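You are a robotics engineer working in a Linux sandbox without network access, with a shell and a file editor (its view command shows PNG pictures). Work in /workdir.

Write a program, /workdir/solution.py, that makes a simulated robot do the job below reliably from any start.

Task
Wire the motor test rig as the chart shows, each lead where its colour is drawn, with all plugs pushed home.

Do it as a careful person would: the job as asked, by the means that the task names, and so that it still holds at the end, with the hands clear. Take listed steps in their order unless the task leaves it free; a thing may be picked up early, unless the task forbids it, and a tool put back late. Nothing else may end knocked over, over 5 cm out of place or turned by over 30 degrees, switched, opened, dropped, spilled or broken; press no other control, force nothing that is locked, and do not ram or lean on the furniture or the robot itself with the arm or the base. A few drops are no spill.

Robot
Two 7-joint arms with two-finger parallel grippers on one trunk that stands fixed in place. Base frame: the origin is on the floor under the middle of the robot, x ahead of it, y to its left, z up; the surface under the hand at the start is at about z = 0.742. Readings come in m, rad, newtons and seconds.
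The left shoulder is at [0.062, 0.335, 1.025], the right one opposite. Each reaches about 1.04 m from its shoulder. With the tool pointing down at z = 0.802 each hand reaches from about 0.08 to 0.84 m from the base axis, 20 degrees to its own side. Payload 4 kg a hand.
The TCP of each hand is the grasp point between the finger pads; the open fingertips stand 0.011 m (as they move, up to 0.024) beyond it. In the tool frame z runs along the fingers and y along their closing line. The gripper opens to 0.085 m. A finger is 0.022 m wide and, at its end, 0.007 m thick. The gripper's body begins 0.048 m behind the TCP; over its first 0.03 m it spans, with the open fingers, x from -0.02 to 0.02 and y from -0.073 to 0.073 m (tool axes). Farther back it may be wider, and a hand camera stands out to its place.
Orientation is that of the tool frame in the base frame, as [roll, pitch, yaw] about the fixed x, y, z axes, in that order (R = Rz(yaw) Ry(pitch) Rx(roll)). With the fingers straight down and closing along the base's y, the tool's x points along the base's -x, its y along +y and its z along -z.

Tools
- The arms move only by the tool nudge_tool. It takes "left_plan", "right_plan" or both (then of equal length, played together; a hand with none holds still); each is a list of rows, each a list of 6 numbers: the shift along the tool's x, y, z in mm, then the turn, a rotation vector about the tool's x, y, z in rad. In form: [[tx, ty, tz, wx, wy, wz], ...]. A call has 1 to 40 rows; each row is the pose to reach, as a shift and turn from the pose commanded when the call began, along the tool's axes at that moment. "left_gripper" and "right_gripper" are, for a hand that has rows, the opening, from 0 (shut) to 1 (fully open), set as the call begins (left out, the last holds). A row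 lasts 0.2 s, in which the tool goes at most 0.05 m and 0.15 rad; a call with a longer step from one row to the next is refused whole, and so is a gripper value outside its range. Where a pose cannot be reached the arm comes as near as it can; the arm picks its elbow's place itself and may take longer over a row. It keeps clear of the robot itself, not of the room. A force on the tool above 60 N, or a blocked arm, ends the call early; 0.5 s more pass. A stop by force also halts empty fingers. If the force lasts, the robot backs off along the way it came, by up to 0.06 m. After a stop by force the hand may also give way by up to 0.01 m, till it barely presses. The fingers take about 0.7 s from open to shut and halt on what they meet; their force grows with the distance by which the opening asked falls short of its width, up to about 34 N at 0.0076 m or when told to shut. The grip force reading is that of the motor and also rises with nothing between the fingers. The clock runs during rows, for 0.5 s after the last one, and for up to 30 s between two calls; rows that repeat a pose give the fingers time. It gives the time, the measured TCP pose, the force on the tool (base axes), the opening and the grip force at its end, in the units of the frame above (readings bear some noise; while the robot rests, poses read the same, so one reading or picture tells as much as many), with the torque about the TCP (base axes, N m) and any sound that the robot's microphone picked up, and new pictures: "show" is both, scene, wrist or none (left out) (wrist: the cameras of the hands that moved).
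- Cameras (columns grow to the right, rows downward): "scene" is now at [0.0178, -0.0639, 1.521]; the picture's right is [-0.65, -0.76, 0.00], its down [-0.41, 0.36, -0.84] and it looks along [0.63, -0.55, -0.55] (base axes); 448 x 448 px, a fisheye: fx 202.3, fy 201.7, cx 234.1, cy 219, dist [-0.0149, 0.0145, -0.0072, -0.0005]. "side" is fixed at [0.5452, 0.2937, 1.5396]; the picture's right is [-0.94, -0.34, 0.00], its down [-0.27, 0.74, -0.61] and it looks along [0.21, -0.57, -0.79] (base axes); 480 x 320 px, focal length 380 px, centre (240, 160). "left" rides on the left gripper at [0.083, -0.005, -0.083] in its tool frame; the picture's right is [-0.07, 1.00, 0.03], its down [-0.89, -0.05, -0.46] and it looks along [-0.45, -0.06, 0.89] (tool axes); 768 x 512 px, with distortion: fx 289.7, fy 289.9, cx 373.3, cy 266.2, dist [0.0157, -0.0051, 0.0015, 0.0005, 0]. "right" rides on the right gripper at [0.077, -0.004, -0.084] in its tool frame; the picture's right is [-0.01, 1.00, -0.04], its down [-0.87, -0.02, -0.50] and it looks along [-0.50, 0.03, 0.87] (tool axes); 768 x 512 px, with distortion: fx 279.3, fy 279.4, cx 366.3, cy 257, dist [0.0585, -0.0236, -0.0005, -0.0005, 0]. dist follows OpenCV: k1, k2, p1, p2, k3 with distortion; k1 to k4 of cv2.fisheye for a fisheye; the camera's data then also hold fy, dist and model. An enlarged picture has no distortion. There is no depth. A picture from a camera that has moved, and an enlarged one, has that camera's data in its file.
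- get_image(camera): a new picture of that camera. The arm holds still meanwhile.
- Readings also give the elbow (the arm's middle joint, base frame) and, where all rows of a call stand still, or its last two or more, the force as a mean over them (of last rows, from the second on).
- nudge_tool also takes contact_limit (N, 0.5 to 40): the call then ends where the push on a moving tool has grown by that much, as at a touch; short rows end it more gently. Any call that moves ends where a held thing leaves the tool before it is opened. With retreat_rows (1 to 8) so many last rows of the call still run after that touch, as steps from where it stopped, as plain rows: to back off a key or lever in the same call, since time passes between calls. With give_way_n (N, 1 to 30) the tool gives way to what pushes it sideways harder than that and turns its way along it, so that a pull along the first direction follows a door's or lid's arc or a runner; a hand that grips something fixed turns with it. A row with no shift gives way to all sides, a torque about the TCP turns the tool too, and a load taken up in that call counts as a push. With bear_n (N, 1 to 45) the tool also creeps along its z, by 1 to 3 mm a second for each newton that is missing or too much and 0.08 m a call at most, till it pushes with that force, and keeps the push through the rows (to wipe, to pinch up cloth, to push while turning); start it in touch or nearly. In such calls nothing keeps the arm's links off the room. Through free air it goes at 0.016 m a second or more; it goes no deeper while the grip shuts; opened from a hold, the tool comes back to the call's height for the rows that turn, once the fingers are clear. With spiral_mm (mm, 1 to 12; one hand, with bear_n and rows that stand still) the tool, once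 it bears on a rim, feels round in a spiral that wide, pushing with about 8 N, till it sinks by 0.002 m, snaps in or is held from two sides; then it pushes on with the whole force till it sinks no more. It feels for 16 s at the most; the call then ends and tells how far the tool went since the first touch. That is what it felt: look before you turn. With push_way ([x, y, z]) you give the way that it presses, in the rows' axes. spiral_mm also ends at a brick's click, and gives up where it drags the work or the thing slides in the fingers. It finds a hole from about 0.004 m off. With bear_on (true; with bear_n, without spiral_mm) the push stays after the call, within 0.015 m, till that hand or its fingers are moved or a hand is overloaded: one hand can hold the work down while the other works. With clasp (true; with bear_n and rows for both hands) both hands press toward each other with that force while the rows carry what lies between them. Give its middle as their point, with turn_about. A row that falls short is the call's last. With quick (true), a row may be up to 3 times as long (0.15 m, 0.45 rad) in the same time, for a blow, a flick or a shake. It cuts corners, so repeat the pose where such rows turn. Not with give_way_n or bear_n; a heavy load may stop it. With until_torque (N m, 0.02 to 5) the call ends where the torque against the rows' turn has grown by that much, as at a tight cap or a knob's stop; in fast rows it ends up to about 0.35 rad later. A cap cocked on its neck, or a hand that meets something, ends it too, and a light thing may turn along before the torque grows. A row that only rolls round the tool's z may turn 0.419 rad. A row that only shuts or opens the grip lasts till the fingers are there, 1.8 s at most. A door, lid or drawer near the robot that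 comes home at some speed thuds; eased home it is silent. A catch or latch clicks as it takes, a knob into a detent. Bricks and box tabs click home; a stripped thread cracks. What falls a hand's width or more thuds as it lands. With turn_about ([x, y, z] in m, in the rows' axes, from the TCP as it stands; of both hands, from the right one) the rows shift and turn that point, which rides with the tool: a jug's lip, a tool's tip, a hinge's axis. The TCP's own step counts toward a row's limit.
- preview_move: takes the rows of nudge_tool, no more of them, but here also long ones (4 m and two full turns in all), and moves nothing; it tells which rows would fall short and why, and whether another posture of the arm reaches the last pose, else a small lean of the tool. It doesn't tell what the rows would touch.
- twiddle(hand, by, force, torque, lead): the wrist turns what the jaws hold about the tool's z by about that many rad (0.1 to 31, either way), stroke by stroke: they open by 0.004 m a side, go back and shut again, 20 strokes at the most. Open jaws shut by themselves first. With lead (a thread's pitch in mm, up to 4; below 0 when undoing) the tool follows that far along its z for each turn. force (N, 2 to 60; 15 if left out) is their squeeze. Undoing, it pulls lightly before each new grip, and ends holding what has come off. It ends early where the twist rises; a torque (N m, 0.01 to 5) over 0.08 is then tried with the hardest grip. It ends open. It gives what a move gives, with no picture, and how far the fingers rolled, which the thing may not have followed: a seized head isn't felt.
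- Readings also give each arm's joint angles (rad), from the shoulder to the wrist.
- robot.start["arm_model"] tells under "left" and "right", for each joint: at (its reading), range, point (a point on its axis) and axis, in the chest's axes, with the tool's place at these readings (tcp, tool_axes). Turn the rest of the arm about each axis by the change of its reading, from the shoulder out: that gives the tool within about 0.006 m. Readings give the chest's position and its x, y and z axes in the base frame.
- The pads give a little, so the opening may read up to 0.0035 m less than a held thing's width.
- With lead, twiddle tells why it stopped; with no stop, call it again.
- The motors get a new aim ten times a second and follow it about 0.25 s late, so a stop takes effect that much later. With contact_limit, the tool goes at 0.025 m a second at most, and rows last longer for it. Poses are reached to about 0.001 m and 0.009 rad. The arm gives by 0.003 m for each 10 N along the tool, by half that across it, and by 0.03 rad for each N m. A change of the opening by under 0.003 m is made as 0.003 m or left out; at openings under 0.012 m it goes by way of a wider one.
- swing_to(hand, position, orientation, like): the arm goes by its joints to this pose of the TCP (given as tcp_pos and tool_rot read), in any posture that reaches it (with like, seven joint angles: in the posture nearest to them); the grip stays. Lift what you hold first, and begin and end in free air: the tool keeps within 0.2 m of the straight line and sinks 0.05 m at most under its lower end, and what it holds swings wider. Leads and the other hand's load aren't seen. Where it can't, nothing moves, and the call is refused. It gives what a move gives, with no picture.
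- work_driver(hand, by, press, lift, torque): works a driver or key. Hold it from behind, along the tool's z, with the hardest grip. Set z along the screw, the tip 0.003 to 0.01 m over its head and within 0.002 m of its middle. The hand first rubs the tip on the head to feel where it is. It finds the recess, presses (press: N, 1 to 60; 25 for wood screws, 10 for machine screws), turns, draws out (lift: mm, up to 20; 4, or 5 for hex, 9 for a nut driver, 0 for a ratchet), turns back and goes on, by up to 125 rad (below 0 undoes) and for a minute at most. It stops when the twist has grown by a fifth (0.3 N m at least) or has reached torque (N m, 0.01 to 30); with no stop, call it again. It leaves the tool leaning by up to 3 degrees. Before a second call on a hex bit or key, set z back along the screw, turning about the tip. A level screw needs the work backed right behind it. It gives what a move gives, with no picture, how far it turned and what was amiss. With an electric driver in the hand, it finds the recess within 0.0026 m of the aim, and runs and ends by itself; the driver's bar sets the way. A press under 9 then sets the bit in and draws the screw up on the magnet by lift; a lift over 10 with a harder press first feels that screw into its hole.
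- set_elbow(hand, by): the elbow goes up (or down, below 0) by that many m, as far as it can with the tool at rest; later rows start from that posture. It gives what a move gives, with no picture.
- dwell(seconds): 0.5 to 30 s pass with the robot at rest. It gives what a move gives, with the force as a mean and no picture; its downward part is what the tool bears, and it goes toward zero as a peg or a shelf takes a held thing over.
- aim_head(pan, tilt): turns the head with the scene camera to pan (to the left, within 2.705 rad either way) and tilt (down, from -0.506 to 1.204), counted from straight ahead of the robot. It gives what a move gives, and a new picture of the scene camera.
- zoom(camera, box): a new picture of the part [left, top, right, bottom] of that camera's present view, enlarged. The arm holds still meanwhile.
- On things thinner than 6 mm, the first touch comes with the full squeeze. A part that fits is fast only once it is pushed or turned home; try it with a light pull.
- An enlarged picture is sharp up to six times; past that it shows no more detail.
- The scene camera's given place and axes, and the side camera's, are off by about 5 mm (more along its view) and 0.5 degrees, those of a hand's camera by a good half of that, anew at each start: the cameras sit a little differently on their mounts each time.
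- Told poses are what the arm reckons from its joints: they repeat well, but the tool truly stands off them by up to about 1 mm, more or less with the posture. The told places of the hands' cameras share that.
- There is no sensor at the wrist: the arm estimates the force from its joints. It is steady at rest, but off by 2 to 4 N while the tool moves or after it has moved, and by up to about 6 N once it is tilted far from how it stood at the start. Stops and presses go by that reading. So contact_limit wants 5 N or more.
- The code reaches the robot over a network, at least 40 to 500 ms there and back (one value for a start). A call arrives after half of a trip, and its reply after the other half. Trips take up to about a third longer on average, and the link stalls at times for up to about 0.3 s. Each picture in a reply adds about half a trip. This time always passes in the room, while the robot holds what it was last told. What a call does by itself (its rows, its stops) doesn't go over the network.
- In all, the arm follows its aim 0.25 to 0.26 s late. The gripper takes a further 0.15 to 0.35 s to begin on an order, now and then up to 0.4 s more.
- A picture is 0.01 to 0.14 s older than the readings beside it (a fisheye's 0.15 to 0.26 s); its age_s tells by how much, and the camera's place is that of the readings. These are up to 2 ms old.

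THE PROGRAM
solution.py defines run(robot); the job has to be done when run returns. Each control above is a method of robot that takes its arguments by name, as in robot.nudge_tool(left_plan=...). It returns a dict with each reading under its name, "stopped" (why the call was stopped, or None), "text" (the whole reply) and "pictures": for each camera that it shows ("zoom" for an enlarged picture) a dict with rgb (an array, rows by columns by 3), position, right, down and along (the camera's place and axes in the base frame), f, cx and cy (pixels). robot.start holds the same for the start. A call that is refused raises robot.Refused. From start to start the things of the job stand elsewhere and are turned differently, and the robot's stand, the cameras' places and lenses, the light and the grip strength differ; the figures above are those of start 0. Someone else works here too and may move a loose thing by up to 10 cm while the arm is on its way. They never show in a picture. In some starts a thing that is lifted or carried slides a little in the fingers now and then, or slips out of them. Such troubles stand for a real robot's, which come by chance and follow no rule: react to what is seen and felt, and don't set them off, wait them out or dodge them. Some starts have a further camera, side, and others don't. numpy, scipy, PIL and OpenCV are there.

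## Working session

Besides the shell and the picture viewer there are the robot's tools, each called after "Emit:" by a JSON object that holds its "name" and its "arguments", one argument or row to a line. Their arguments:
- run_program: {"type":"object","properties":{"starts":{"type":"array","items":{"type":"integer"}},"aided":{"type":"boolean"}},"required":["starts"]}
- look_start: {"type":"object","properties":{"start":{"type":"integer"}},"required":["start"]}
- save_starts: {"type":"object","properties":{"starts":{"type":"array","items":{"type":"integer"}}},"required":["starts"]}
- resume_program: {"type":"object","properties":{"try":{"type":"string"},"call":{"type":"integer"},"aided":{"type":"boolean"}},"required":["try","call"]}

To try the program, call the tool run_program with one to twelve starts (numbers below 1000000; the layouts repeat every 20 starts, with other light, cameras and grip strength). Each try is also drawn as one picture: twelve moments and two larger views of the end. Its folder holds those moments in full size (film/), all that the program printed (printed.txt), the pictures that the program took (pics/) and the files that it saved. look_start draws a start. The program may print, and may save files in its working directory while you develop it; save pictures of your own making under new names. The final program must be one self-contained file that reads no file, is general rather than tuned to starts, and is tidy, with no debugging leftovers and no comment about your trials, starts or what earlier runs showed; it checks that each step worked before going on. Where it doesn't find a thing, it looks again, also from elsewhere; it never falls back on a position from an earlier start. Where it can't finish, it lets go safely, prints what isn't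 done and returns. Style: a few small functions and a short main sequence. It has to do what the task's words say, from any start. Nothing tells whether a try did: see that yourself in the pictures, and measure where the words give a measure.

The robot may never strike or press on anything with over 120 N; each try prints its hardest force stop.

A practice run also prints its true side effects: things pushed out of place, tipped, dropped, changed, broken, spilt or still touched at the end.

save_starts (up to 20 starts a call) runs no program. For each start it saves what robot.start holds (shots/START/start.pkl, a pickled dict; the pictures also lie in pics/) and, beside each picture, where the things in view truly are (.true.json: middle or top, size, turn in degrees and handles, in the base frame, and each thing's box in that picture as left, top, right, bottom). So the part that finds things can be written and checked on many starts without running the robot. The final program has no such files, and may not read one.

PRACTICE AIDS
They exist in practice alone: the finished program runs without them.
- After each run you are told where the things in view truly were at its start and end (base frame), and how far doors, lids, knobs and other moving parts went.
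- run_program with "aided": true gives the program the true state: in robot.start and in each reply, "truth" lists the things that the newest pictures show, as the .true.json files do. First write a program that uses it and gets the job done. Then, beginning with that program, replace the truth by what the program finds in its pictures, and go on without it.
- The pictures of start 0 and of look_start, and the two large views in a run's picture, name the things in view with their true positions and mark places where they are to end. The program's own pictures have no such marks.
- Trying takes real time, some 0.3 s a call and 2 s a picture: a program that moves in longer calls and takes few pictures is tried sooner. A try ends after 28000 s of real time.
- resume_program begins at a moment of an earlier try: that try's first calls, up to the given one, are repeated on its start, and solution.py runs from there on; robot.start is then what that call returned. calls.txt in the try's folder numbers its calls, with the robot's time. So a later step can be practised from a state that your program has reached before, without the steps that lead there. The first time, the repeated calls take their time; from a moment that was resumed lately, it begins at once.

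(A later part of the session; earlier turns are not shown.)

View /workdir/runs/022_start105/seq.png

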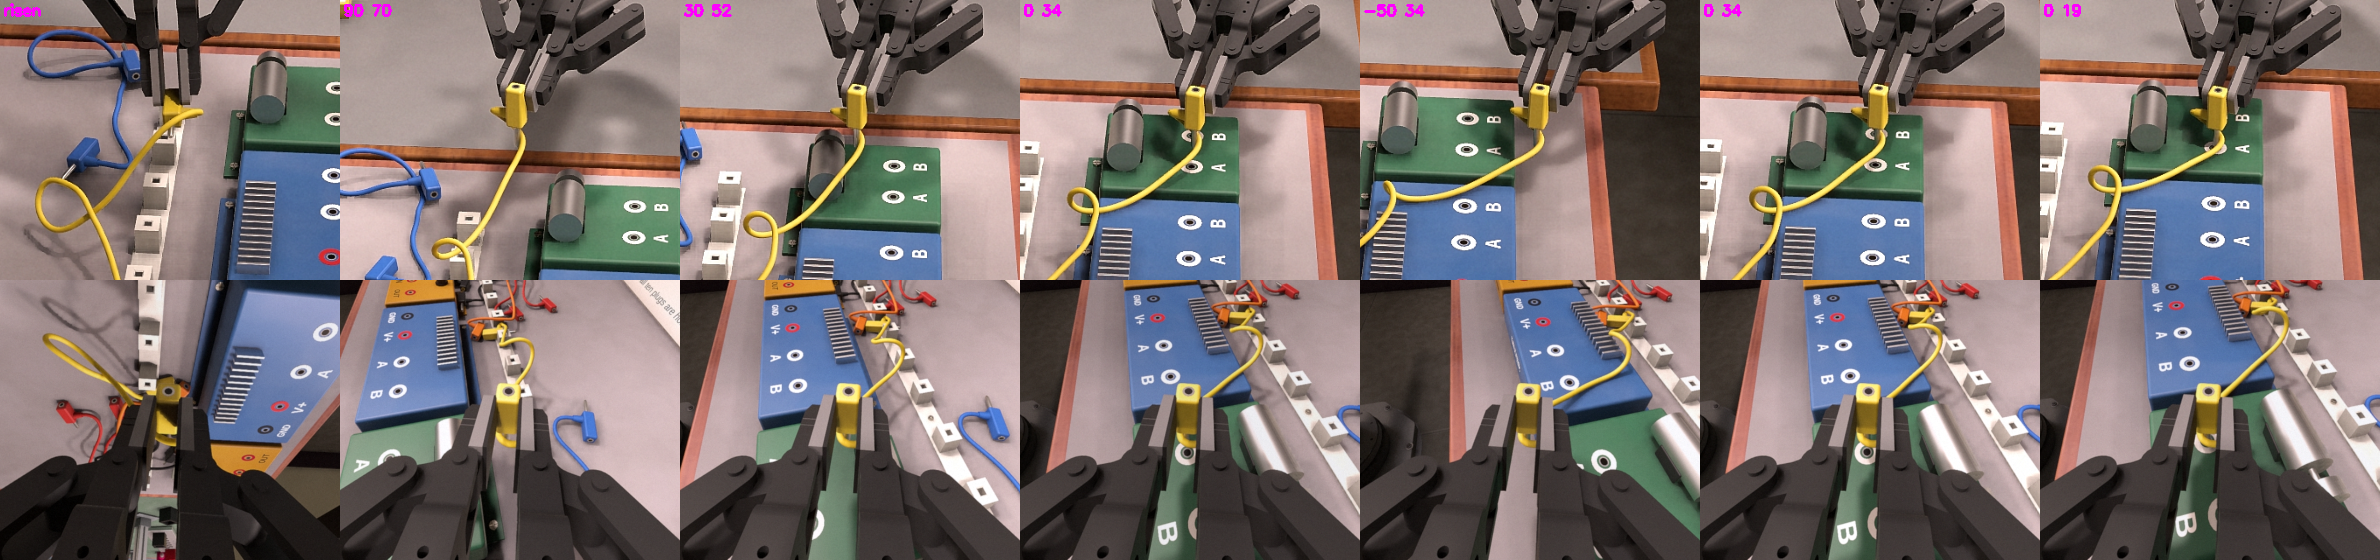

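```bash
cd /workdir && wc -l dev/src/*.py && cat dev/build.sh && cat dev/src/10_head.py dev/src/30_arm.py
```

```text
   90 dev/src/10_head.py
   52 dev/src/20_view.py
   73 dev/src/25_terrain.py
  190 dev/src/30_arm.py
  116 dev/src/40_rig.py
  192 dev/src/50_plugs.py
   55 dev/src/55_looking.py
  109 dev/src/60_plan.py
  190 dev/src/70_hands.py
  221 dev/src/80_job.py
 1288 total
cd /workdir; cat dev/src/*.py $@ > solution.py; python3 -c "import solution"
"""Wires the motor test rig as its chart shows.

Lengths are in mm. Places are told in the rig's frame: the origin is on the table under the middle of the row of
sockets, x runs along the row from the supply to the motor, y to the back of the rig, z up. A pose is a 4 x 4 matrix.
A plug's frame sits in the middle of its body, with z along the pin and x along the sleeve where the cord leaves.
"""
from collections import namedtuple
from contextlib import suppress
from itertools import product
from operator import attrgetter

import cv2
import numpy as np
from scipy.ndimage import correlate1d, median_filter
from scipy.optimize import least_squares
from scipy.spatial.transform import Rotation

X, Y, Z = np.eye(3)
RANDOM = np.random.default_rng(0)

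# The make of the rig.
TOP = 40
SOCKETS = np.array([[x, 0., TOP] for x in (-220, -180, -115, -75, -13, 27, 73, 113, 180, 220)])
POSTS = np.array([[x, 121.6, 22] for x in range(-225, 226, 50)])
MODULES = [(-250, -150, (225, 225, 220)), (-140, -50, (220, 180, 40)), (-40, 140, (50, 100, 160)),
           (150, 250, (60, 130, 90))]
FRONT, BACK = -34, 65
# What a hand keeps off, as left, right, front, back and top.
OBSTACLES = [(-250, 250, FRONT, BACK, TOP), (-243, 243, -47, 78, 3.5),                    # modules and their flanges
             (-105, -85, 36, 56, 54), (8, 92, 38, 58, 54), (172, 236, 37, 59, 66),        # fuse cap, heat sink, motor
             (-240, 240, 112, 132, 3), *[(x - 8, x + 8, 114, 129, z) for x, _, z in POSTS],    # rack and its posts
             (-260, 260, 300, 999, 290),                                                  # the chart's ground
             (-999, -372, -100, 240, 145), (-999, -372, 240, 999, 290)]                   # the neighbour's bench

# The make of a plug: where sleeve and pin tip lie along it. Its body is 12 x 12 x 30.
SLEEVE, TIP = 7, 33
COLOURS = ('black', 'red', 'orange', 'yellow', 'blue')
HUES = dict(red=(-35, -20, 9, 16), orange=(9, 16, 35, 44), yellow=(35, 44, 70, 85), blue=(190, 210, 235, 255))
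INKS = ((1, 1, 1), (0.1, 1, 1), (0, 0.45, 1), (0, 0.1, 1), (1, 0.55, 0.1))

# The make of the robot.
ROUGH_TABLE_HEIGHT = 742
UPPER_ARM, FOREARM, HAND = 420.8, 314.4, 309.5
FINGERTIP, FULL_OPENING = 24, 85


class Setback(Exception):
    """A step did not work; the job goes on with a fresh look."""


# ---------------------------------------------------------------- geometry

def unit(v):
    return np.asarray(v, float) / np.linalg.norm(v, axis=-1, keepdims=True)


def pose(place=(0, 0, 0), turn=(0, 0, 0)):
    """Pose(s) from a place and a rotation vector in degrees."""
    place, turn = np.broadcast_arrays(np.asarray(place, float), np.asarray(turn, float))
    result = np.tile(np.eye(4), place.shape[:-1] + (1, 1))
    result[..., :3, :3] = Rotation.from_rotvec(np.radians(turn).reshape(-1, 3)).as_matrix().reshape(turn.shape + (3,))
    result[..., :3, 3] = place
    return result


def facing(place, z, x):
    """The pose with that z axis whose x axis lies nearest to x."""
    y = unit(np.cross(z, x))
    result = pose(place)
    result[:3, :3] = np.column_stack([np.cross(y, unit(z)), y, unit(z)])
    return result


def carry(poses, points):
    """Points given in the frame of pose(s), told in the outer frame."""
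    return np.atleast_2d(points) @ poses[..., :3, :3].swapaxes(-1, -2) + poses[..., None, :3, 3]


def difference(a, b):
    """Shift (mm) and turn (rad) from pose a to pose b, in a's axes."""
    step = np.linalg.inv(a) @ b
    return step[:3, 3], Rotation.from_matrix(step[:3, :3]).as_rotvec()


def apart(a, b):
    """Distance (mm) and angle (degrees) between two poses."""
    shift, turn = difference(a, b)
    return np.linalg.norm(shift), np.degrees(np.linalg.norm(turn))


# ---------------------------------------------------------------- arms

class Arm:
    """One arm with its gripper and camera, worked in the rig's frame."""

    def __init__(self, robot, side, terrain):
        self.robot, self.side, self.terrain = robot, side, terrain
        sign = 1 if side == 'left' else -1
        self.signs = np.array([-sign, 1, sign, 1, sign, 1, sign])
        self.limits = np.array(robot.start['arm_model'][side]['range'])
        self.shoulder = 1000 * np.array(robot.start['chest position']) + [60, 332 * sign, 0]
        self.rig = pose([550, 0, ROUGH_TABLE_HEIGHT], -90 * Z)   # the rig's frame in the base frame, as this arm finds it
        self.mount = np.eye(4)      # from the camera's told pose to its true one
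        self.grey = None            # how the grey mat looks to the camera, once it is calibrated
        self.shut = self.snapped = False
        self.read(robot.start)
        self.order = self.reading
        self.lens = View(robot.start['pictures'][side])
        self.lens.camera = np.linalg.inv(self.reading) @ self.lens.camera

    def read(self, reply):
        self.reading = pose(1000 * np.array(reply[self.side + '_tcp_pos']))
        self.reading[:3, :3] = Rotation.from_euler('xyz', reply[self.side + '_tool_rot']).as_matrix()
        self.joints = np.array(reply[self.side + '_joint angles'])
        self.push = reply[self.side + '_wrist_force'][2]
        self.width = 1000 * reply[self.side + '_width']
        self.snapped |= 'snap' in reply['text'].partition('heard:')[2]

    @property
    def tool(self):
        """The measured pose of the tool."""
        return np.linalg.inv(self.rig) @ self.reading

    @property
    def aim(self):
        """The commanded pose of the tool."""
        return np.linalg.inv(self.rig) @ self.order

    @property
    def holding(self):
        return self.shut and self.width > 1.5

    def postures(self, tool):
        """Joint angles that reach a pose, for many places of the elbow, and how awkward each is."""
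        tool = self.rig @ tool
        wrist = tool[:3, 3] - HAND * tool[:3, 2] - self.shoulder
        span = np.linalg.norm(wrist)
        if not 260 < span < 724:
            return np.zeros((0, 7)), np.zeros(0)
        swivel = np.linspace(-1.2, 1.2, 17)[:, None]
        aside = unit(np.cross(wrist, Z))
        lift = np.arccos((span ** 2 + UPPER_ARM ** 2 - FOREARM ** 2) / (2 * span * UPPER_ARM))
        out = np.cos(swivel) * np.cross(aside, wrist / span) + np.sin(swivel) * aside
        upper = np.cos(lift) * wrist / span + np.sin(lift) * out
        fore = unit(wrist - UPPER_ARM * upper)
        hinge = unit(np.cross(upper, fore))
        hand = np.stack([np.cross(hinge, fore), hinge, fore], 1) @ tool[:3, :3] * [-1, -1, 1]
        joints = np.column_stack([ball_angles(np.stack([np.cross(hinge, upper), hinge, upper], 2)),
                                  np.arccos((upper * fore).sum(1)), ball_angles(hand)])
        flipped = joints * [1, 1, 1, 1, 1, -1, 1] + [0, 0, 0, 0, np.pi, 0, np.pi]
        joints = (np.r_[joints, flipped] * self.signs + np.pi) % (2 * np.pi) - np.pi
        room = np.minimum(joints - self.limits[:, 0], self.limits[:, 1] - joints).min(1)
        awkward = 6 * np.maximum(0.4 - room, 0) + 4 * np.maximum(0.4 - abs(joints[:, 5]), 0)
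        return joints[room > 0.08], (awkward + np.tile(swivel[:, 0], 2) ** 2)[room > 0.08]

    def posture(self, tool, near=None):
        """The best joint angles for a pose when coming from near, and their cost (infinite if there are none)."""
        joints, cost = self.postures(tool)
        if not len(joints):
            return None, np.inf
        cost = cost + 0.4 * np.linalg.norm(joints - (self.joints if near is None else near), axis=1)
        return joints[cost.argmin()], cost.min()

    def play(self, tools, opening=None, **options):
        """Goes through the poses, one to a row. Returns why it was stopped, or None."""
        steps = [difference(self.aim, tool) for tool in tools]
        options[self.side + '_plan'] = [np.concatenate(step).tolist() for step in steps]
        if opening is not None:
            options[self.side + '_gripper'] = opening / FULL_OPENING
        reply = self.robot.nudge_tool(**options)
        self.read(reply)
        self.order = self.rig @ tools[-1]
        if reply['stopped'] or 'bear_n' in options or 'out of reach' in reply['text']:
            self.order = self.reading
        return reply['stopped']

    def move(self, tool, step=30, **options):
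        """Goes straight to a pose."""
        shift, turn = difference(self.aim, tool)
        count = int(max(np.linalg.norm(shift) / step, np.linalg.norm(turn) / 0.12)) + 1
        shares = np.linspace(0, 1, min(count, 40) + 1)[1:, None]
        return self.play(self.aim @ pose(shares * shift, shares * np.degrees(turn)), **options)

    def grip(self, opening):
        self.play([self.aim], opening)
        self.shut = opening == 0

    def swing(self, tool, joints):
        """Goes to a pose by the joints, if it can."""
        goal = self.rig @ tool
        with suppress(self.robot.Refused):
            self.read(self.robot.swing_to(hand=self.side, position=(goal[:3, 3] / 1000).tolist(), like=joints.tolist(),
                                          orientation=Rotation.from_matrix(goal[:3, :3]).as_euler('xyz').tolist()))
            self.order = self.reading

    def route(self, tool, joints):
        """Poses on the way to a pose, turned as evenly moving joints turn them, and those joint angles."""
        angles = np.linspace(self.joints, joints, 1000)
        tools = np.linalg.inv(self.rig)
        for angle, axis in zip(np.degrees(angles * self.signs).T, (Z, Y, Z, Y, Z, Y, Z)):
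            tools = tools @ pose(turn=angle[:, None] * axis)
        tools = tools @ pose(turn=180 * Z)
        tools[:, :3, 3] = np.linspace(self.aim[:3, 3], tool[:3, 3], 1000)
        tools = self.terrain.detour(tools)
        turns = Rotation.from_matrix(tools[:, :3, :3])
        shifts = np.linalg.norm(np.diff(tools[:, :3, 3], axis=0), axis=1)
        least = max(abs(joints - self.joints).max() / 0.15, 0.1) / 1000
        rows = np.cumsum(np.maximum((turns[:-1].inv() * turns[1:]).magnitude() / 0.12, shifts / 35).clip(least))
        chosen = 1 + np.searchsorted(rows, np.linspace(0, rows[-1], int(rows[-1]) + 2)[1:])
        return tools[chosen], angles[chosen]

    def travel(self, tool, **options):
        """Goes through free air to a pose, leg by leg, putting the posture right wherever it strays."""
        joints, origin = self.posture(tool)[0], self.aim
        for _ in range(0 if joints is None else 8):
            tools, angles = self.route(tool, joints)
            leg = np.array_split(tools, (len(tools) + 11) // 12)[0]
            if self.play(leg, **options):
                slack = (origin - self.aim)[:3, 3]
                self.move(pose(slack * 30 / max(np.linalg.norm(slack), 30)) @ self.aim)
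                raise Setback('the hand was held up on its way')
            astray = abs(self.joints - angles[len(leg) - 1]).max() > (0.6 if len(leg) == len(tools) else 1)
            if astray or max(apart(self.tool, leg[-1])) > 4:
                self.swing(leg[-1], angles[len(leg) - 1])
            if max(apart(self.tool, tool)) < 4:
                return
        raise Setback('there is no way to a pose')

    def inward(self, place):
        """The level direction from a place to the shoulder."""
        return unit((carry(np.linalg.inv(self.rig), self.shoulder)[0] - place) * [1, 1, 0])

    def above(self, tool, height):
        """The pose at a height over another, drawn in toward the shoulder where the reach is short."""
        ways = pose((height - tool[2, 3]) * Z + np.outer((0, 10, 20, 35, 60), self.inward(tool[:3, 3]))) @ tool
        return next((way for way in ways if len(self.postures(way)[0])), ways[-1])

    def rise(self, height, **options):
        if self.aim[2, 3] < height - 5 and self.move(self.above(self.aim, height), **options):
            raise Setback('the hand was held back as it rose')

    def park(self):
        rest = np.linalg.inv(self.rig) @ facing(self.shoulder * [1, 1.9, 1] + [250, 0, 20], -Z, X)
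        if apart(self.tool, rest)[0] > 20:
            self.rise(180)
            self.travel(rest)

    def viewpoint(self, target, way, distance, up):
        """The tool pose whose camera looks that way at a target, past the fingers; up is the top of the picture."""
        sight = facing(self.lens.camera[:3, 3], [-0.21, 0, 1], X)
        return facing(target - distance * unit(way), way, up) @ np.linalg.inv(sight)

    def picture(self, target, radius):
        """An enlarged picture of what lies within a radius of a target."""
        local = carry(np.linalg.inv(self.tool), target)[0]
        depth = (local - self.lens.camera[:3, 3]) @ self.lens.camera[:3, 2]
        view = zoom(self.robot, self.side, self.lens.pixels(local), 1.5 * self.lens.f * radius / depth)
        view.camera = np.linalg.inv(self.rig) @ view.camera @ self.mount
        return view

    def look(self, target, way, distance, radius, up=Y, others=()):
        """Goes to take a picture of a target, looking as nearly that way as it can but not as other views do."""
        *offsets, turns = np.transpose(list(product(np.linspace(-1.2, 1.2, 17), np.linspace(-1.2, 1.2, 17), [0], (0, -50, 50))))
        ways = unit(way + np.transpose(offsets))
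        costs = np.linalg.norm(ways - unit(way), axis=1) + abs(turns) / 150
        costs += sum(ramp(np.linalg.norm(ways - unit(target - other.camera[:3, 3]), axis=1), 0.45, 0) for other in others)
        for i in np.argsort(costs):
            tool = self.viewpoint(target, ways[i], distance, carry(pose(turn=turns[i] * Z), up)[0])
            if ways[i, 2] < -0.6 and len(self.postures(tool)[0]) and self.terrain.room(tool) > 15:
                self.travel(tool)
                return self.picture(target, radius)
        raise Setback('a place cannot be looked at')


def ball_angles(turns):
    """The z-y-z angles of rotation matrices."""
    return np.column_stack([np.arctan2(turns[:, 1, 2], turns[:, 0, 2]), np.arccos(turns[:, 2, 2].clip(-1, 1)),
                            np.arctan2(turns[:, 2, 1], -turns[:, 2, 0])])
```

```bash
cd /workdir && cat dev/src/70_hands.py
```

```text
# ---------------------------------------------------------------- handling plugs

CARRY_HEIGHT, HOIST_HEIGHT = 125, 440
SNAG = 14       # the pull (N) at which a carried lead counts as caught


def pick(arm, grasp, tolerance):
    """Takes a plug, if the fingers come that near their aim, and lifts it a little. Returns its pose in the hand."""
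    arm.grip(grasp.opening)
    arm.travel(arm.above(grasp.tool, max(CARRY_HEIGHT, grasp.tool[2, 3] + 45)))
    arm.move(pose(30 * Z) @ grasp.tool)
    if arm.move(grasp.tool, step=4, contact_limit=8) and apart(arm.tool, grasp.tool)[0] > tolerance:
        raise Setback('something is in the way of the fingers')
    miss = difference(arm.tool, grasp.tool)[0] * [1, 0, 1]
    arm.grip(0)
    if arm.width < (6 if grasp.opening > 16 else 1.5):
        let_go(arm)
        raise Setback('the fingers missed the plug')
    lift, pull = (45, 40) if (grasp.tool @ grasp.held)[2, 2] < -0.9 else (22, SNAG)     # an upright plug may sit tight
    arm.move(pose(lift * Z) @ arm.aim, step=5, contact_limit=pull)
    return pose(miss) @ grasp.held


def see_in_hand(arm, held, colour):
    """The pose in the tool's frame of a plug that is held by its body, as the hand's camera sees it."""
    view = arm.picture(carry(arm.tool @ held, 15 * Z)[0], 45)
    view.camera = np.linalg.inv(arm.tool) @ view.camera
    matcher = Matcher(view, arm.grey, held[:3, 3])

    def judge(poses, blur):
        shift, slant, roll = (np.linalg.norm(poses[:, :3, i] - held[:3, i], axis=1) for i in (3, 2, 1))
        doubt = np.log1p(shift ** 2 / 2 + (slant / 0.07) ** 2) + (roll / 0.6) ** 2 + poses[:, 1, 3] ** 2 / 3
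        return matcher.fits(poses, colour, blur) - 0.05 * doubt

    starts = nudged(np.tile(held, (16, 1, 1)), RANDOM.normal(size=(16, 7)) * np.outer(range(16), (0.3, 0, 0.3, 0, 0.7, 0, 1.5)))
    best = best_apart(judge, refine(judge, starts, (1.5, 0.3, 1.5, 0, 4, 0, 6), (1.5, 1, 1, 0.7, 0.5, 0.3, 0.3, 0.2)), 0.5, 1)
    if not 9 < arm.width < 18 or matcher.fits(best, colour, 0.5)[0] < 0.1:
        raise Setback('the plug has slipped')
    return best[0]


def let_go(arm, play=PLAY):
    """Opens the fingers and draws them out from under any cord."""
    arm.grip(min(arm.width + play, FULL_OPENING))
    arm.move(pose(25 * Z) @ arm.aim, step=7)
    arm.move(pose(15 * Z) @ arm.aim @ pose(-30 * Z), step=10, opening=min(arm.width + 20, FULL_OPENING))
    arm.rise(CARRY_HEIGHT + 15)


def laying_poses(arm, held, spot):
    """Tool poses that lay the held plug on a spot, and their costs: low where it lies flat and points away."""
    inward = arm.inward(spot)
    turn, lean, aside = np.transpose(list(product(range(0, 360, 20), range(-10, 51, 10), range(-40, 41, 10))))
    tools = pose(turn=np.outer(lean, np.cross(Z, inward)) + np.outer(aside, inward)) @ pose(turn=np.outer(turn, Z)) @ pose(turn=180 * X)
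    tools[:, :3, 3] = spot - (tools @ held)[:, :3, 3]
    lift = 1.5 - np.minimum(arm.terrain.gaps(tools @ held, PLUG_POINTS, 1), arm.terrain.finger_gaps(tools, arm.width + PLAY, 3))
    tools[:, 2, 3] += lift
    pins = (tools @ held)[:, :3, 2]
    costs = lift / 4 + 1.5 * (pins @ inward + 1) ** 2 + 3 * abs(pins[:, 2]) + 99 * (arm.terrain.room(tools) < 8)
    return [(costs[i] + 0.8 * arm.posture(tools[i])[1] + 0.2 * reach_cost(arm, tools[i]), tools[i]) for i in np.argsort(costs)[:500]]


def lay_down(arm, held, spot):
    """Lays the held plug on a spot. Returns its pose there."""
    cost, tool = min(laying_poses(arm, held, spot), key=lambda choice: choice[0])
    if cost > 99:
        raise Setback('there is no way to lay the plug down')
    arm.travel(arm.above(tool, 85), contact_limit=SNAG)
    if not arm.holding:
        raise Setback('the plug has left the fingers')
    arm.move(tool, step=5, contact_limit=8)
    laid = arm.tool @ held
    let_go(arm)
    return laid


def hoist(arm, spot):
    """Lifts a whole lead clear by the held plug and lets it hang over the mat, beside a spot."""
    arm.rise(HOIST_HEIGHT - 100, contact_limit=SNAG)
    tools = pose(turn=np.outer((0, 20, 40, 60), np.cross(Z, arm.inward(spot)))) @ arm.aim
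    for place in (arm.aim[:2, 3], spot[:2] - [200 * np.sign(spot[0]), 0]):
        tools[:, :3, 3] = *place, HOIST_HEIGHT
        arm.travel(min(tools, key=lambda tool: arm.posture(tool)[1]), contact_limit=SNAG)


def insert(arm, grasp, colour, socket):
    """Puts the held plug into a socket as far as it goes freely, feeling for the hole if need be, and lets go."""
    held = see_in_hand(arm, grasp.held, colour)
    plan = min(insertions(arm, grasp._replace(held=held), [socket], leeway=4), key=COST, default=None)
    if plan is None:
        raise Setback('the plug has turned too far in the fingers')
    arm.travel(pose(60 * Z) @ plan.seated @ np.linalg.inv(held), contact_limit=SNAG)
    arm.snapped = False
    for width, enough in ((3, 8.5), (5, 12)):
        arm.move(pose(34 * Z) @ plan.seated @ np.linalg.inv(held), step=5, contact_limit=SNAG)
        held = see_in_hand(arm, held, colour)
        tool = plan.seated @ np.linalg.inv(held)
        if arm.terrain.room(tool) < -5:
            break
        arm.move(pose(23 * Z) @ tool, step=4, contact_limit=8)
        arm.move(arm.aim @ np.linalg.inv(arm.tool) @ tool, step=1.5, contact_limit=7)
        if 7.5 < arm.tool[2, 3] - tool[2, 3] < 24:
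            arm.play([arm.aim] * 3, bear_n=16, spiral_mm=width, push_way=(-arm.aim[2, :3]).tolist())
        if arm.snapped or arm.tool[2, 3] - tool[2, 3] < enough:
            return let_go(arm, 5)
    arm.move(pose(45 * Z) @ arm.aim, step=5, contact_limit=SNAG)
    raise Setback('the pin did not find the socket')


def point_at(arm, place):
    """Brings the shut fingers over a place, as upright as they reach. Returns the pose in which they would touch it."""
    inward = arm.inward(place)
    tools = [facing(place, -Z - lean * inward, -inward) @ pose(-fingertip(0) * Z) for lean in (0, 0.1, 0.2, 0.3, 0.45)]
    tool = next((tool for tool in tools if reach_cost(arm, tool) < np.inf), tools[-1])
    arm.travel(arm.above(tool, CARRY_HEIGHT + (10 if arm.shut else 45)))
    if not arm.shut:
        arm.grip(0)
    if arm.holding:
        raise Setback('a cord is between the fingers')
    arm.move(pose(20 * Z) @ tool)
    return tool


def tip_height(arm, place):
    """How high the shut fingers' tips stand over a place."""
    return (place - carry(arm.tool, fingertip(0) * Z)[0]) @ arm.tool[:3, 2] - 5 * abs(arm.tool[:2, 2]).sum()


def push_in(arm, place):
    """Loads the plug under the fingers little by little till it snaps in; only lightly while it could still tip over.

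    The arm strays outward under load, so it is led inward, and it rocks from side to side lest the pin bind.
    """
    start, inward = arm.aim, arm.inward(place)
    for step in range(1, 10):
        aside = 1.5 * (-1) ** step * np.cross(inward, Z)
        stopped = arm.move(pose(step * (inward - 5 * Z) + aside) @ start, step=1.5)
        proud = tip_height(arm, place)
        if stopped or arm.snapped or proud < 0.3 or arm.push > np.interp(proud, (2, 3, 6.5, 9), (22, 43, 43, 15)):
            return


def press(arm, socket):
    """Presses a socket's plug in with the shut fingers and feels whether it stays home, wiping off cords that lie on it.

    Returns how far it stands proud: 0 if it is home, None if there is no plug.
    """
    place, inward = SOCKETS[socket] + 30 * Z, arm.inward(SOCKETS[socket])
    tool = point_at(arm, place)
    arm.snapped = False
    for wipe in (0, 9, -9, 0, None):
        arm.move(pose(-13 * Z) @ tool, step=3, contact_limit=8)
        proud = tip_height(arm, place)
        if proud < 1 or wipe is None:
            return None if proud < -4 else 0 if proud < 1 else proud
        if wipe:
            arm.move(pose(13 * inward + wipe * np.cross(inward, Z) - 3 * Z) @ arm.aim, step=4)
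        elif not arm.snapped:
            push_in(arm, place)
        arm.move(pose((proud + 6) * Z) @ tool, step=8)


def feel_height(arm):
    """Corrects the rig's height by touching its top beside the nearest sockets, until two touches agree."""
    heights = []
    for place in sorted(SOCKETS - 24 * Y, key=lambda place: np.linalg.norm(carry(arm.rig, place) - arm.shoulder))[:6]:
        arm.move(pose(-10 * Z) @ point_at(arm, place), step=2, contact_limit=8)
        height = tip_height(arm, place)
        arm.rise(CARRY_HEIGHT + 10)
        if abs(height) < 2.5 and any(abs(height - other) < 0.7 for other in heights):
            arm.rig = arm.rig @ pose(height * Z)
            return
        heights.append(height)


def clear_socket(arm, socket):
    """Pushes cords off a socket. Returns whether there were any."""
    for sweeps in range(3):
        way = cord_across(arm, socket)
        if way is None:
            return sweeps > 0
        way = way * (-1) ** (sweeps // 2) * [17, 21, 0]
        tool = point_at(arm, SOCKETS[socket] - way + Z)
        tool = pose((1 - arm.terrain.finger_gaps(tool, 0, 1)).clip(0, 6) * Z) @ tool
        arm.move(tool, step=4, contact_limit=8)
        arm.move(pose(2 * way) @ arm.aim, step=4, contact_limit=8)
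        arm.rise(CARRY_HEIGHT + 10)
    return True
```

```bash
cd /workdir && cat dev/src/80_job.py
```

```text
# ---------------------------------------------------------------- the job

PATIENCE = 8    # how many tries a plug gets before its lead is laid out afresh; a search of the bench counts as three


class Job:
    """What is known of the work so far, and the arm that is at work."""

    def __init__(self, robot):
        self.robot, self.terrain = robot, Terrain()
        self.arms = [Arm(robot, side, self.terrain) for side in ('left', 'right')]
        self.arm = self.chart = None
        self.filled = set()         # sockets with their plug pushed home
        self.to_pull = {}           # sockets whose plug has to come out again, and how far it stands proud
        self.disturbed = set()      # sockets that have been worked on since they were last felt
        self.seen = []              # what may be loose plugs
        self.tried = []             # poses in which the tool has gripped, or of plugs that it could not grip
        self.patience = PATIENCE
        self.detour = 5             # the cost of laying a plug out: it grows when that was tried, and falls otherwise

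    def get_bearings(self):
        for arm in self.arms:
            arm.park()
        rig = find_rig(self.robot)
        self.chart = read_chart(self.robot, rig)
        for arm in self.arms:
            arm.rig = rig
        self.use(self.nearest_arm(100 * Y))
        for x in (-260, 0, 260):
            with suppress(Setback):
                self.scan(np.array([x, 150, 0]), 135, range(5))

    def nearest_arm(self, place):
        return min(self.arms, key=lambda arm: np.linalg.norm(carry(arm.rig, place) - arm.shoulder))

    def use(self, arm):
        """Sets an arm to work, with the other one out of its way."""
        if self.arm not in (None, arm):
            self.arm.park()
        self.arm = arm
        if arm.grey is None:
            calibrate(arm)
            feel_height(arm)

    def open_sockets(self, colour):
        return [socket for socket in range(10) if self.chart[socket] == colour and socket not in self.filled]

    def open_colours(self):
        return set(filter(self.open_sockets, range(5)))

    def priority(self, colour):
        """How soon a lead is to be wired: sooner if it is black, which is hard to find again, later if it would cover plugs."""
        left, right = SOCKETS[self.chart == colour, 0]
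        covered = sum(left - 20 < plug.pose[0, 3] < right + 20 and plug.pose[1, 3] < 135
                      for plug in distinct(self.seen) if plug.fit > 0.3 and plug.colour in self.open_colours() - {colour})
        urgency = max((self.urgency(plug) for plug in self.seen if plug.colour == colour), default=0)
        return urgency + 0.2 * (colour == 0) - 0.12 * covered

    def tries(self, plug):
        return sum(np.linalg.norm((tool - plug.pose)[:2, 3]) < 25 for tool in self.tried)

    def urgency(self, plug):
        """Sure, untried plugs go first; of those, the ones that would be dragged, get covered or hold their lead back."""
        far = ramp(np.linalg.norm(SOCKETS[self.chart == plug.colour] - plug.pose[:3, 3], axis=1).min(), 200, 500)
        return min(plug.fit, 0.55) - 0.06 * self.tries(plug) + 0.3 * far + 0.07 * (plug.pose[1, 3] < 135) + 0.25 * (plug.pose[2, 2] < -0.9)

    def scan(self, target, radius, colours):
        """Renews what is known of the plugs round a place. Returns the pictures' matchers and the plugs found."""
        reach = radius * np.array([1.1, 0.85])
        self.seen = [plug for plug in self.seen if plug.colour not in colours or np.linalg.norm(plug.pose[:2, 3] - target[:2]) > 52]
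        matchers = look_round(self.arm, target, radius)
        found = [plug for colour in colours for plug in find_plugs(matchers, self.terrain, self.terrain.space(target, *reach), colour)]
        found = distinct(plug for plug in found if plug.fit > 0.05 and not self.socket_under(plug) & self.filled)
        self.seen += found
        return matchers, found

    def socket_under(self, plug):
        return set(np.flatnonzero(np.linalg.norm(SOCKETS + 20 * Z - plug.pose[:3, 3], axis=1) < 13))

    def inspect(self, colour, least):
        """Looks closely at the likeliest plugs of a colour, until one fits that well at least.

        Returns it with points on the cords and plugs round it, or None.
        """
        def likely(plugs):
            return sorted((plug for plug in plugs if plug.colour == colour and plug.fit - 0.04 * self.tries(plug) > least),
                          key=self.urgency, reverse=True)

        for _ in range(4):
            for rough in likely(self.seen)[:1]:
                matchers, found = self.scan(rough.pose[:3, 3], 62, self.open_colours())
                for plug in likely(plug for plug in found if apart(plug.pose, rough.pose)[0] < 15 + 35 * plug.fit):
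                    others = [carry(other.pose, PLUG_POINTS) for other in found if other is not plug and other.fit > 0.3]
                    return plug, np.concatenate([cord_points(matchers, plug.pose)] + others)

    def locate(self, colour):
        """Inspects the next plug of a colour. Where none is known the bench is searched, and poorer fits will do."""
        for socket in self.to_pull.keys() & self.open_sockets(colour):
            return standing_plug(self.arm, self.terrain, colour, SOCKETS[socket] + (15 + self.to_pull[socket]) * Z)
        middle = SOCKETS[self.chart == colour, 0].mean() + RANDOM.uniform(-40, 40)
        places = [(middle + x, y, 0) for x in (0, -250, 250, -500, 500) for y in (110, 20, 250) if abs(middle + x) < 400]
        places.sort(key=lambda place: np.hypot(place[0] - middle, 2.2 * (place[1] - 110)))
        for place, least in zip([None] + places, np.linspace(0.3, 0.06, 1 + len(places))):
            with suppress(Setback):
                if place:
                    self.patience -= 3 / len(places)
                    self.scan(np.array(place), 125, [colour])
                if found := self.inspect(colour, least):
                    return found
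        raise Setback(f'no {COLOURS[colour]} plug was found')

    def plan(self, colour):
        """Finds a plug and plans what to do with it, changing arms if the other one does much better."""
        for change in (5, np.inf):
            plug, clutter = self.locate(colour)
            candidates = grasps(self.terrain, plug.pose, clutter, self.tried)
            sockets = [] if self.socket_under(plug) else self.open_sockets(colour)
            plans = {arm: best_plan(arm, candidates, sockets, self.detour) for arm in self.arms}
            arm = min(plans, key=lambda arm: min(plans[arm].cost, 99) + (0 if arm is self.arm else change))
            if arm is self.arm:
                break
            self.use(arm)
        if plans[arm].grasp is None:
            self.tried.append(plug.pose)
            raise Setback('the plug cannot be gripped where it lies')
        return plug, plans[arm]

    def advance(self, colour, hoisting):
        """Puts a plug of a colour into its socket, or lays it where that can be done."""
        plug, plan = self.plan(colour)
        if plan.socket is not None and apart(plug.pose, plan.seated)[0] > 40 and clear_socket(self.arm, plan.socket):
            plug, plan = self.plan(colour)
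        arm, sockets = self.arm, np.flatnonzero(self.chart == colour)
        anchor = next((SOCKETS[i] for i in sockets if i in self.filled), (SOCKETS[sockets].mean(0) + plug.pose[:3, 3]) / 2)
        spot = free_spot(arm, anchor) if plan.socket is None else None
        self.tried.append(plan.grasp.tool)
        self.detour += 1.5 if plan.socket is None else -1.5
        self.disturbed |= self.socket_under(plug)
        held = pick(arm, plan.grasp, 9 if plan.socket is None else 4)
        with suppress(Setback):
            arm.rise(CARRY_HEIGHT, contact_limit=SNAG)
            if plan.socket is not None:
                self.disturbed.add(plan.socket)
                insert(arm, plan.grasp._replace(held=held), colour, plan.socket)
                self.seen = [other for other in self.seen if other is not plug]
            elif hoisting and self.socket_under(plug) and not self.filled & set(sockets):
                hoist(arm, spot)
        if arm.holding:
            spot = np.array([np.clip(arm.tool[0, 3], -280, 280), 175, 0]) if spot is None else spot
            laid = Plug(lay_down(arm, held, spot), colour, 1)
            self.seen = [other for other in self.seen if other is not plug] + [laid]

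    def push_home(self, socket):
        """Presses a socket's plug home, if it has one, and notes how that went."""
        proud = press(self.arm, socket)
        self.note(socket, proud == 0, proud)
        self.arm.rise(CARRY_HEIGHT + 10)
        if proud is None:       # its lead may hang on the fingers
            self.arm.grip(30)
            self.arm.rise(300, contact_limit=25)

    def note(self, socket, done, proud):
        """Notes that a socket is done, or else that it is empty (proud is None) or that its plug has to come out."""
        self.filled.discard(socket)
        self.to_pull.pop(socket, None)
        if done:
            self.filled.add(socket)
            self.start_afresh()
        elif proud is None:     # its plug may lie beside it
            self.seen.append(Plug(facing(SOCKETS[socket], X, Y), self.chart[socket], 0.4))
        else:
            self.to_pull[socket] = proud
        self.terrain.chart(self.filled)

    def start_afresh(self):
        self.tried, self.patience, self.detour = [], PATIENCE, 5

    def attempt(self, step, *arguments):
        """Does a step and tells whether it worked. If not, the hand gently puts down what it holds and draws back."""
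        with suppress(Setback, self.robot.Refused):
            step(*arguments)
            return True
        for arm in self.arms:
            with suppress(Setback, self.robot.Refused):
                if arm.holding:
                    drop = min(self.terrain.finger_gaps(arm.tool, arm.width + PLAY, 5), self.terrain.room(arm.tool))
                    arm.move(pose(-max(drop - 6, 0) * Z) @ arm.aim, step=5, contact_limit=SNAG)
                    let_go(arm)
                arm.rise(CARRY_HEIGHT + 15)
        return False

    def wire(self, colour):
        """Works on a lead. If just one end goes in, that comes out again, to draw the other into the open."""
        for last in (False, True):
            self.start_afresh()
            while self.open_sockets(colour) and self.patience > 0:
                self.patience -= 1
                self.attempt(self.advance, colour, last)
                while self.disturbed:
                    self.attempt(self.push_home, self.disturbed.pop())
            if len(self.open_sockets(colour)) == 1 and not last:
                self.note(next(socket for socket in self.filled if self.chart[socket] == colour), False, 0)

    def wire_all(self):
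        """Works on each open lead, then feels every socket, since cords may have pulled plugs out. Tells if all are home."""
        waiting = self.open_colours()
        while waiting:
            colour = max(waiting, key=self.priority)
            waiting.remove(colour)
            self.wire(colour)
        return all([self.attempt(self.push_home, socket) for socket in range(10)]) and not self.open_colours()


def run(robot):
    job = Job(robot)
    if any(job.attempt(job.get_bearings) for _ in range(3)):
        any(job.wire_all() for _ in range(5))
    for arm in job.arms:
        job.attempt(arm.park)
    missing = [socket + 1 for socket in range(10) if socket not in job.filled]
    print(f'Not done: no plug is home in the sockets {missing}, counted from the supply.' if missing else 'All plugs are home.')
```

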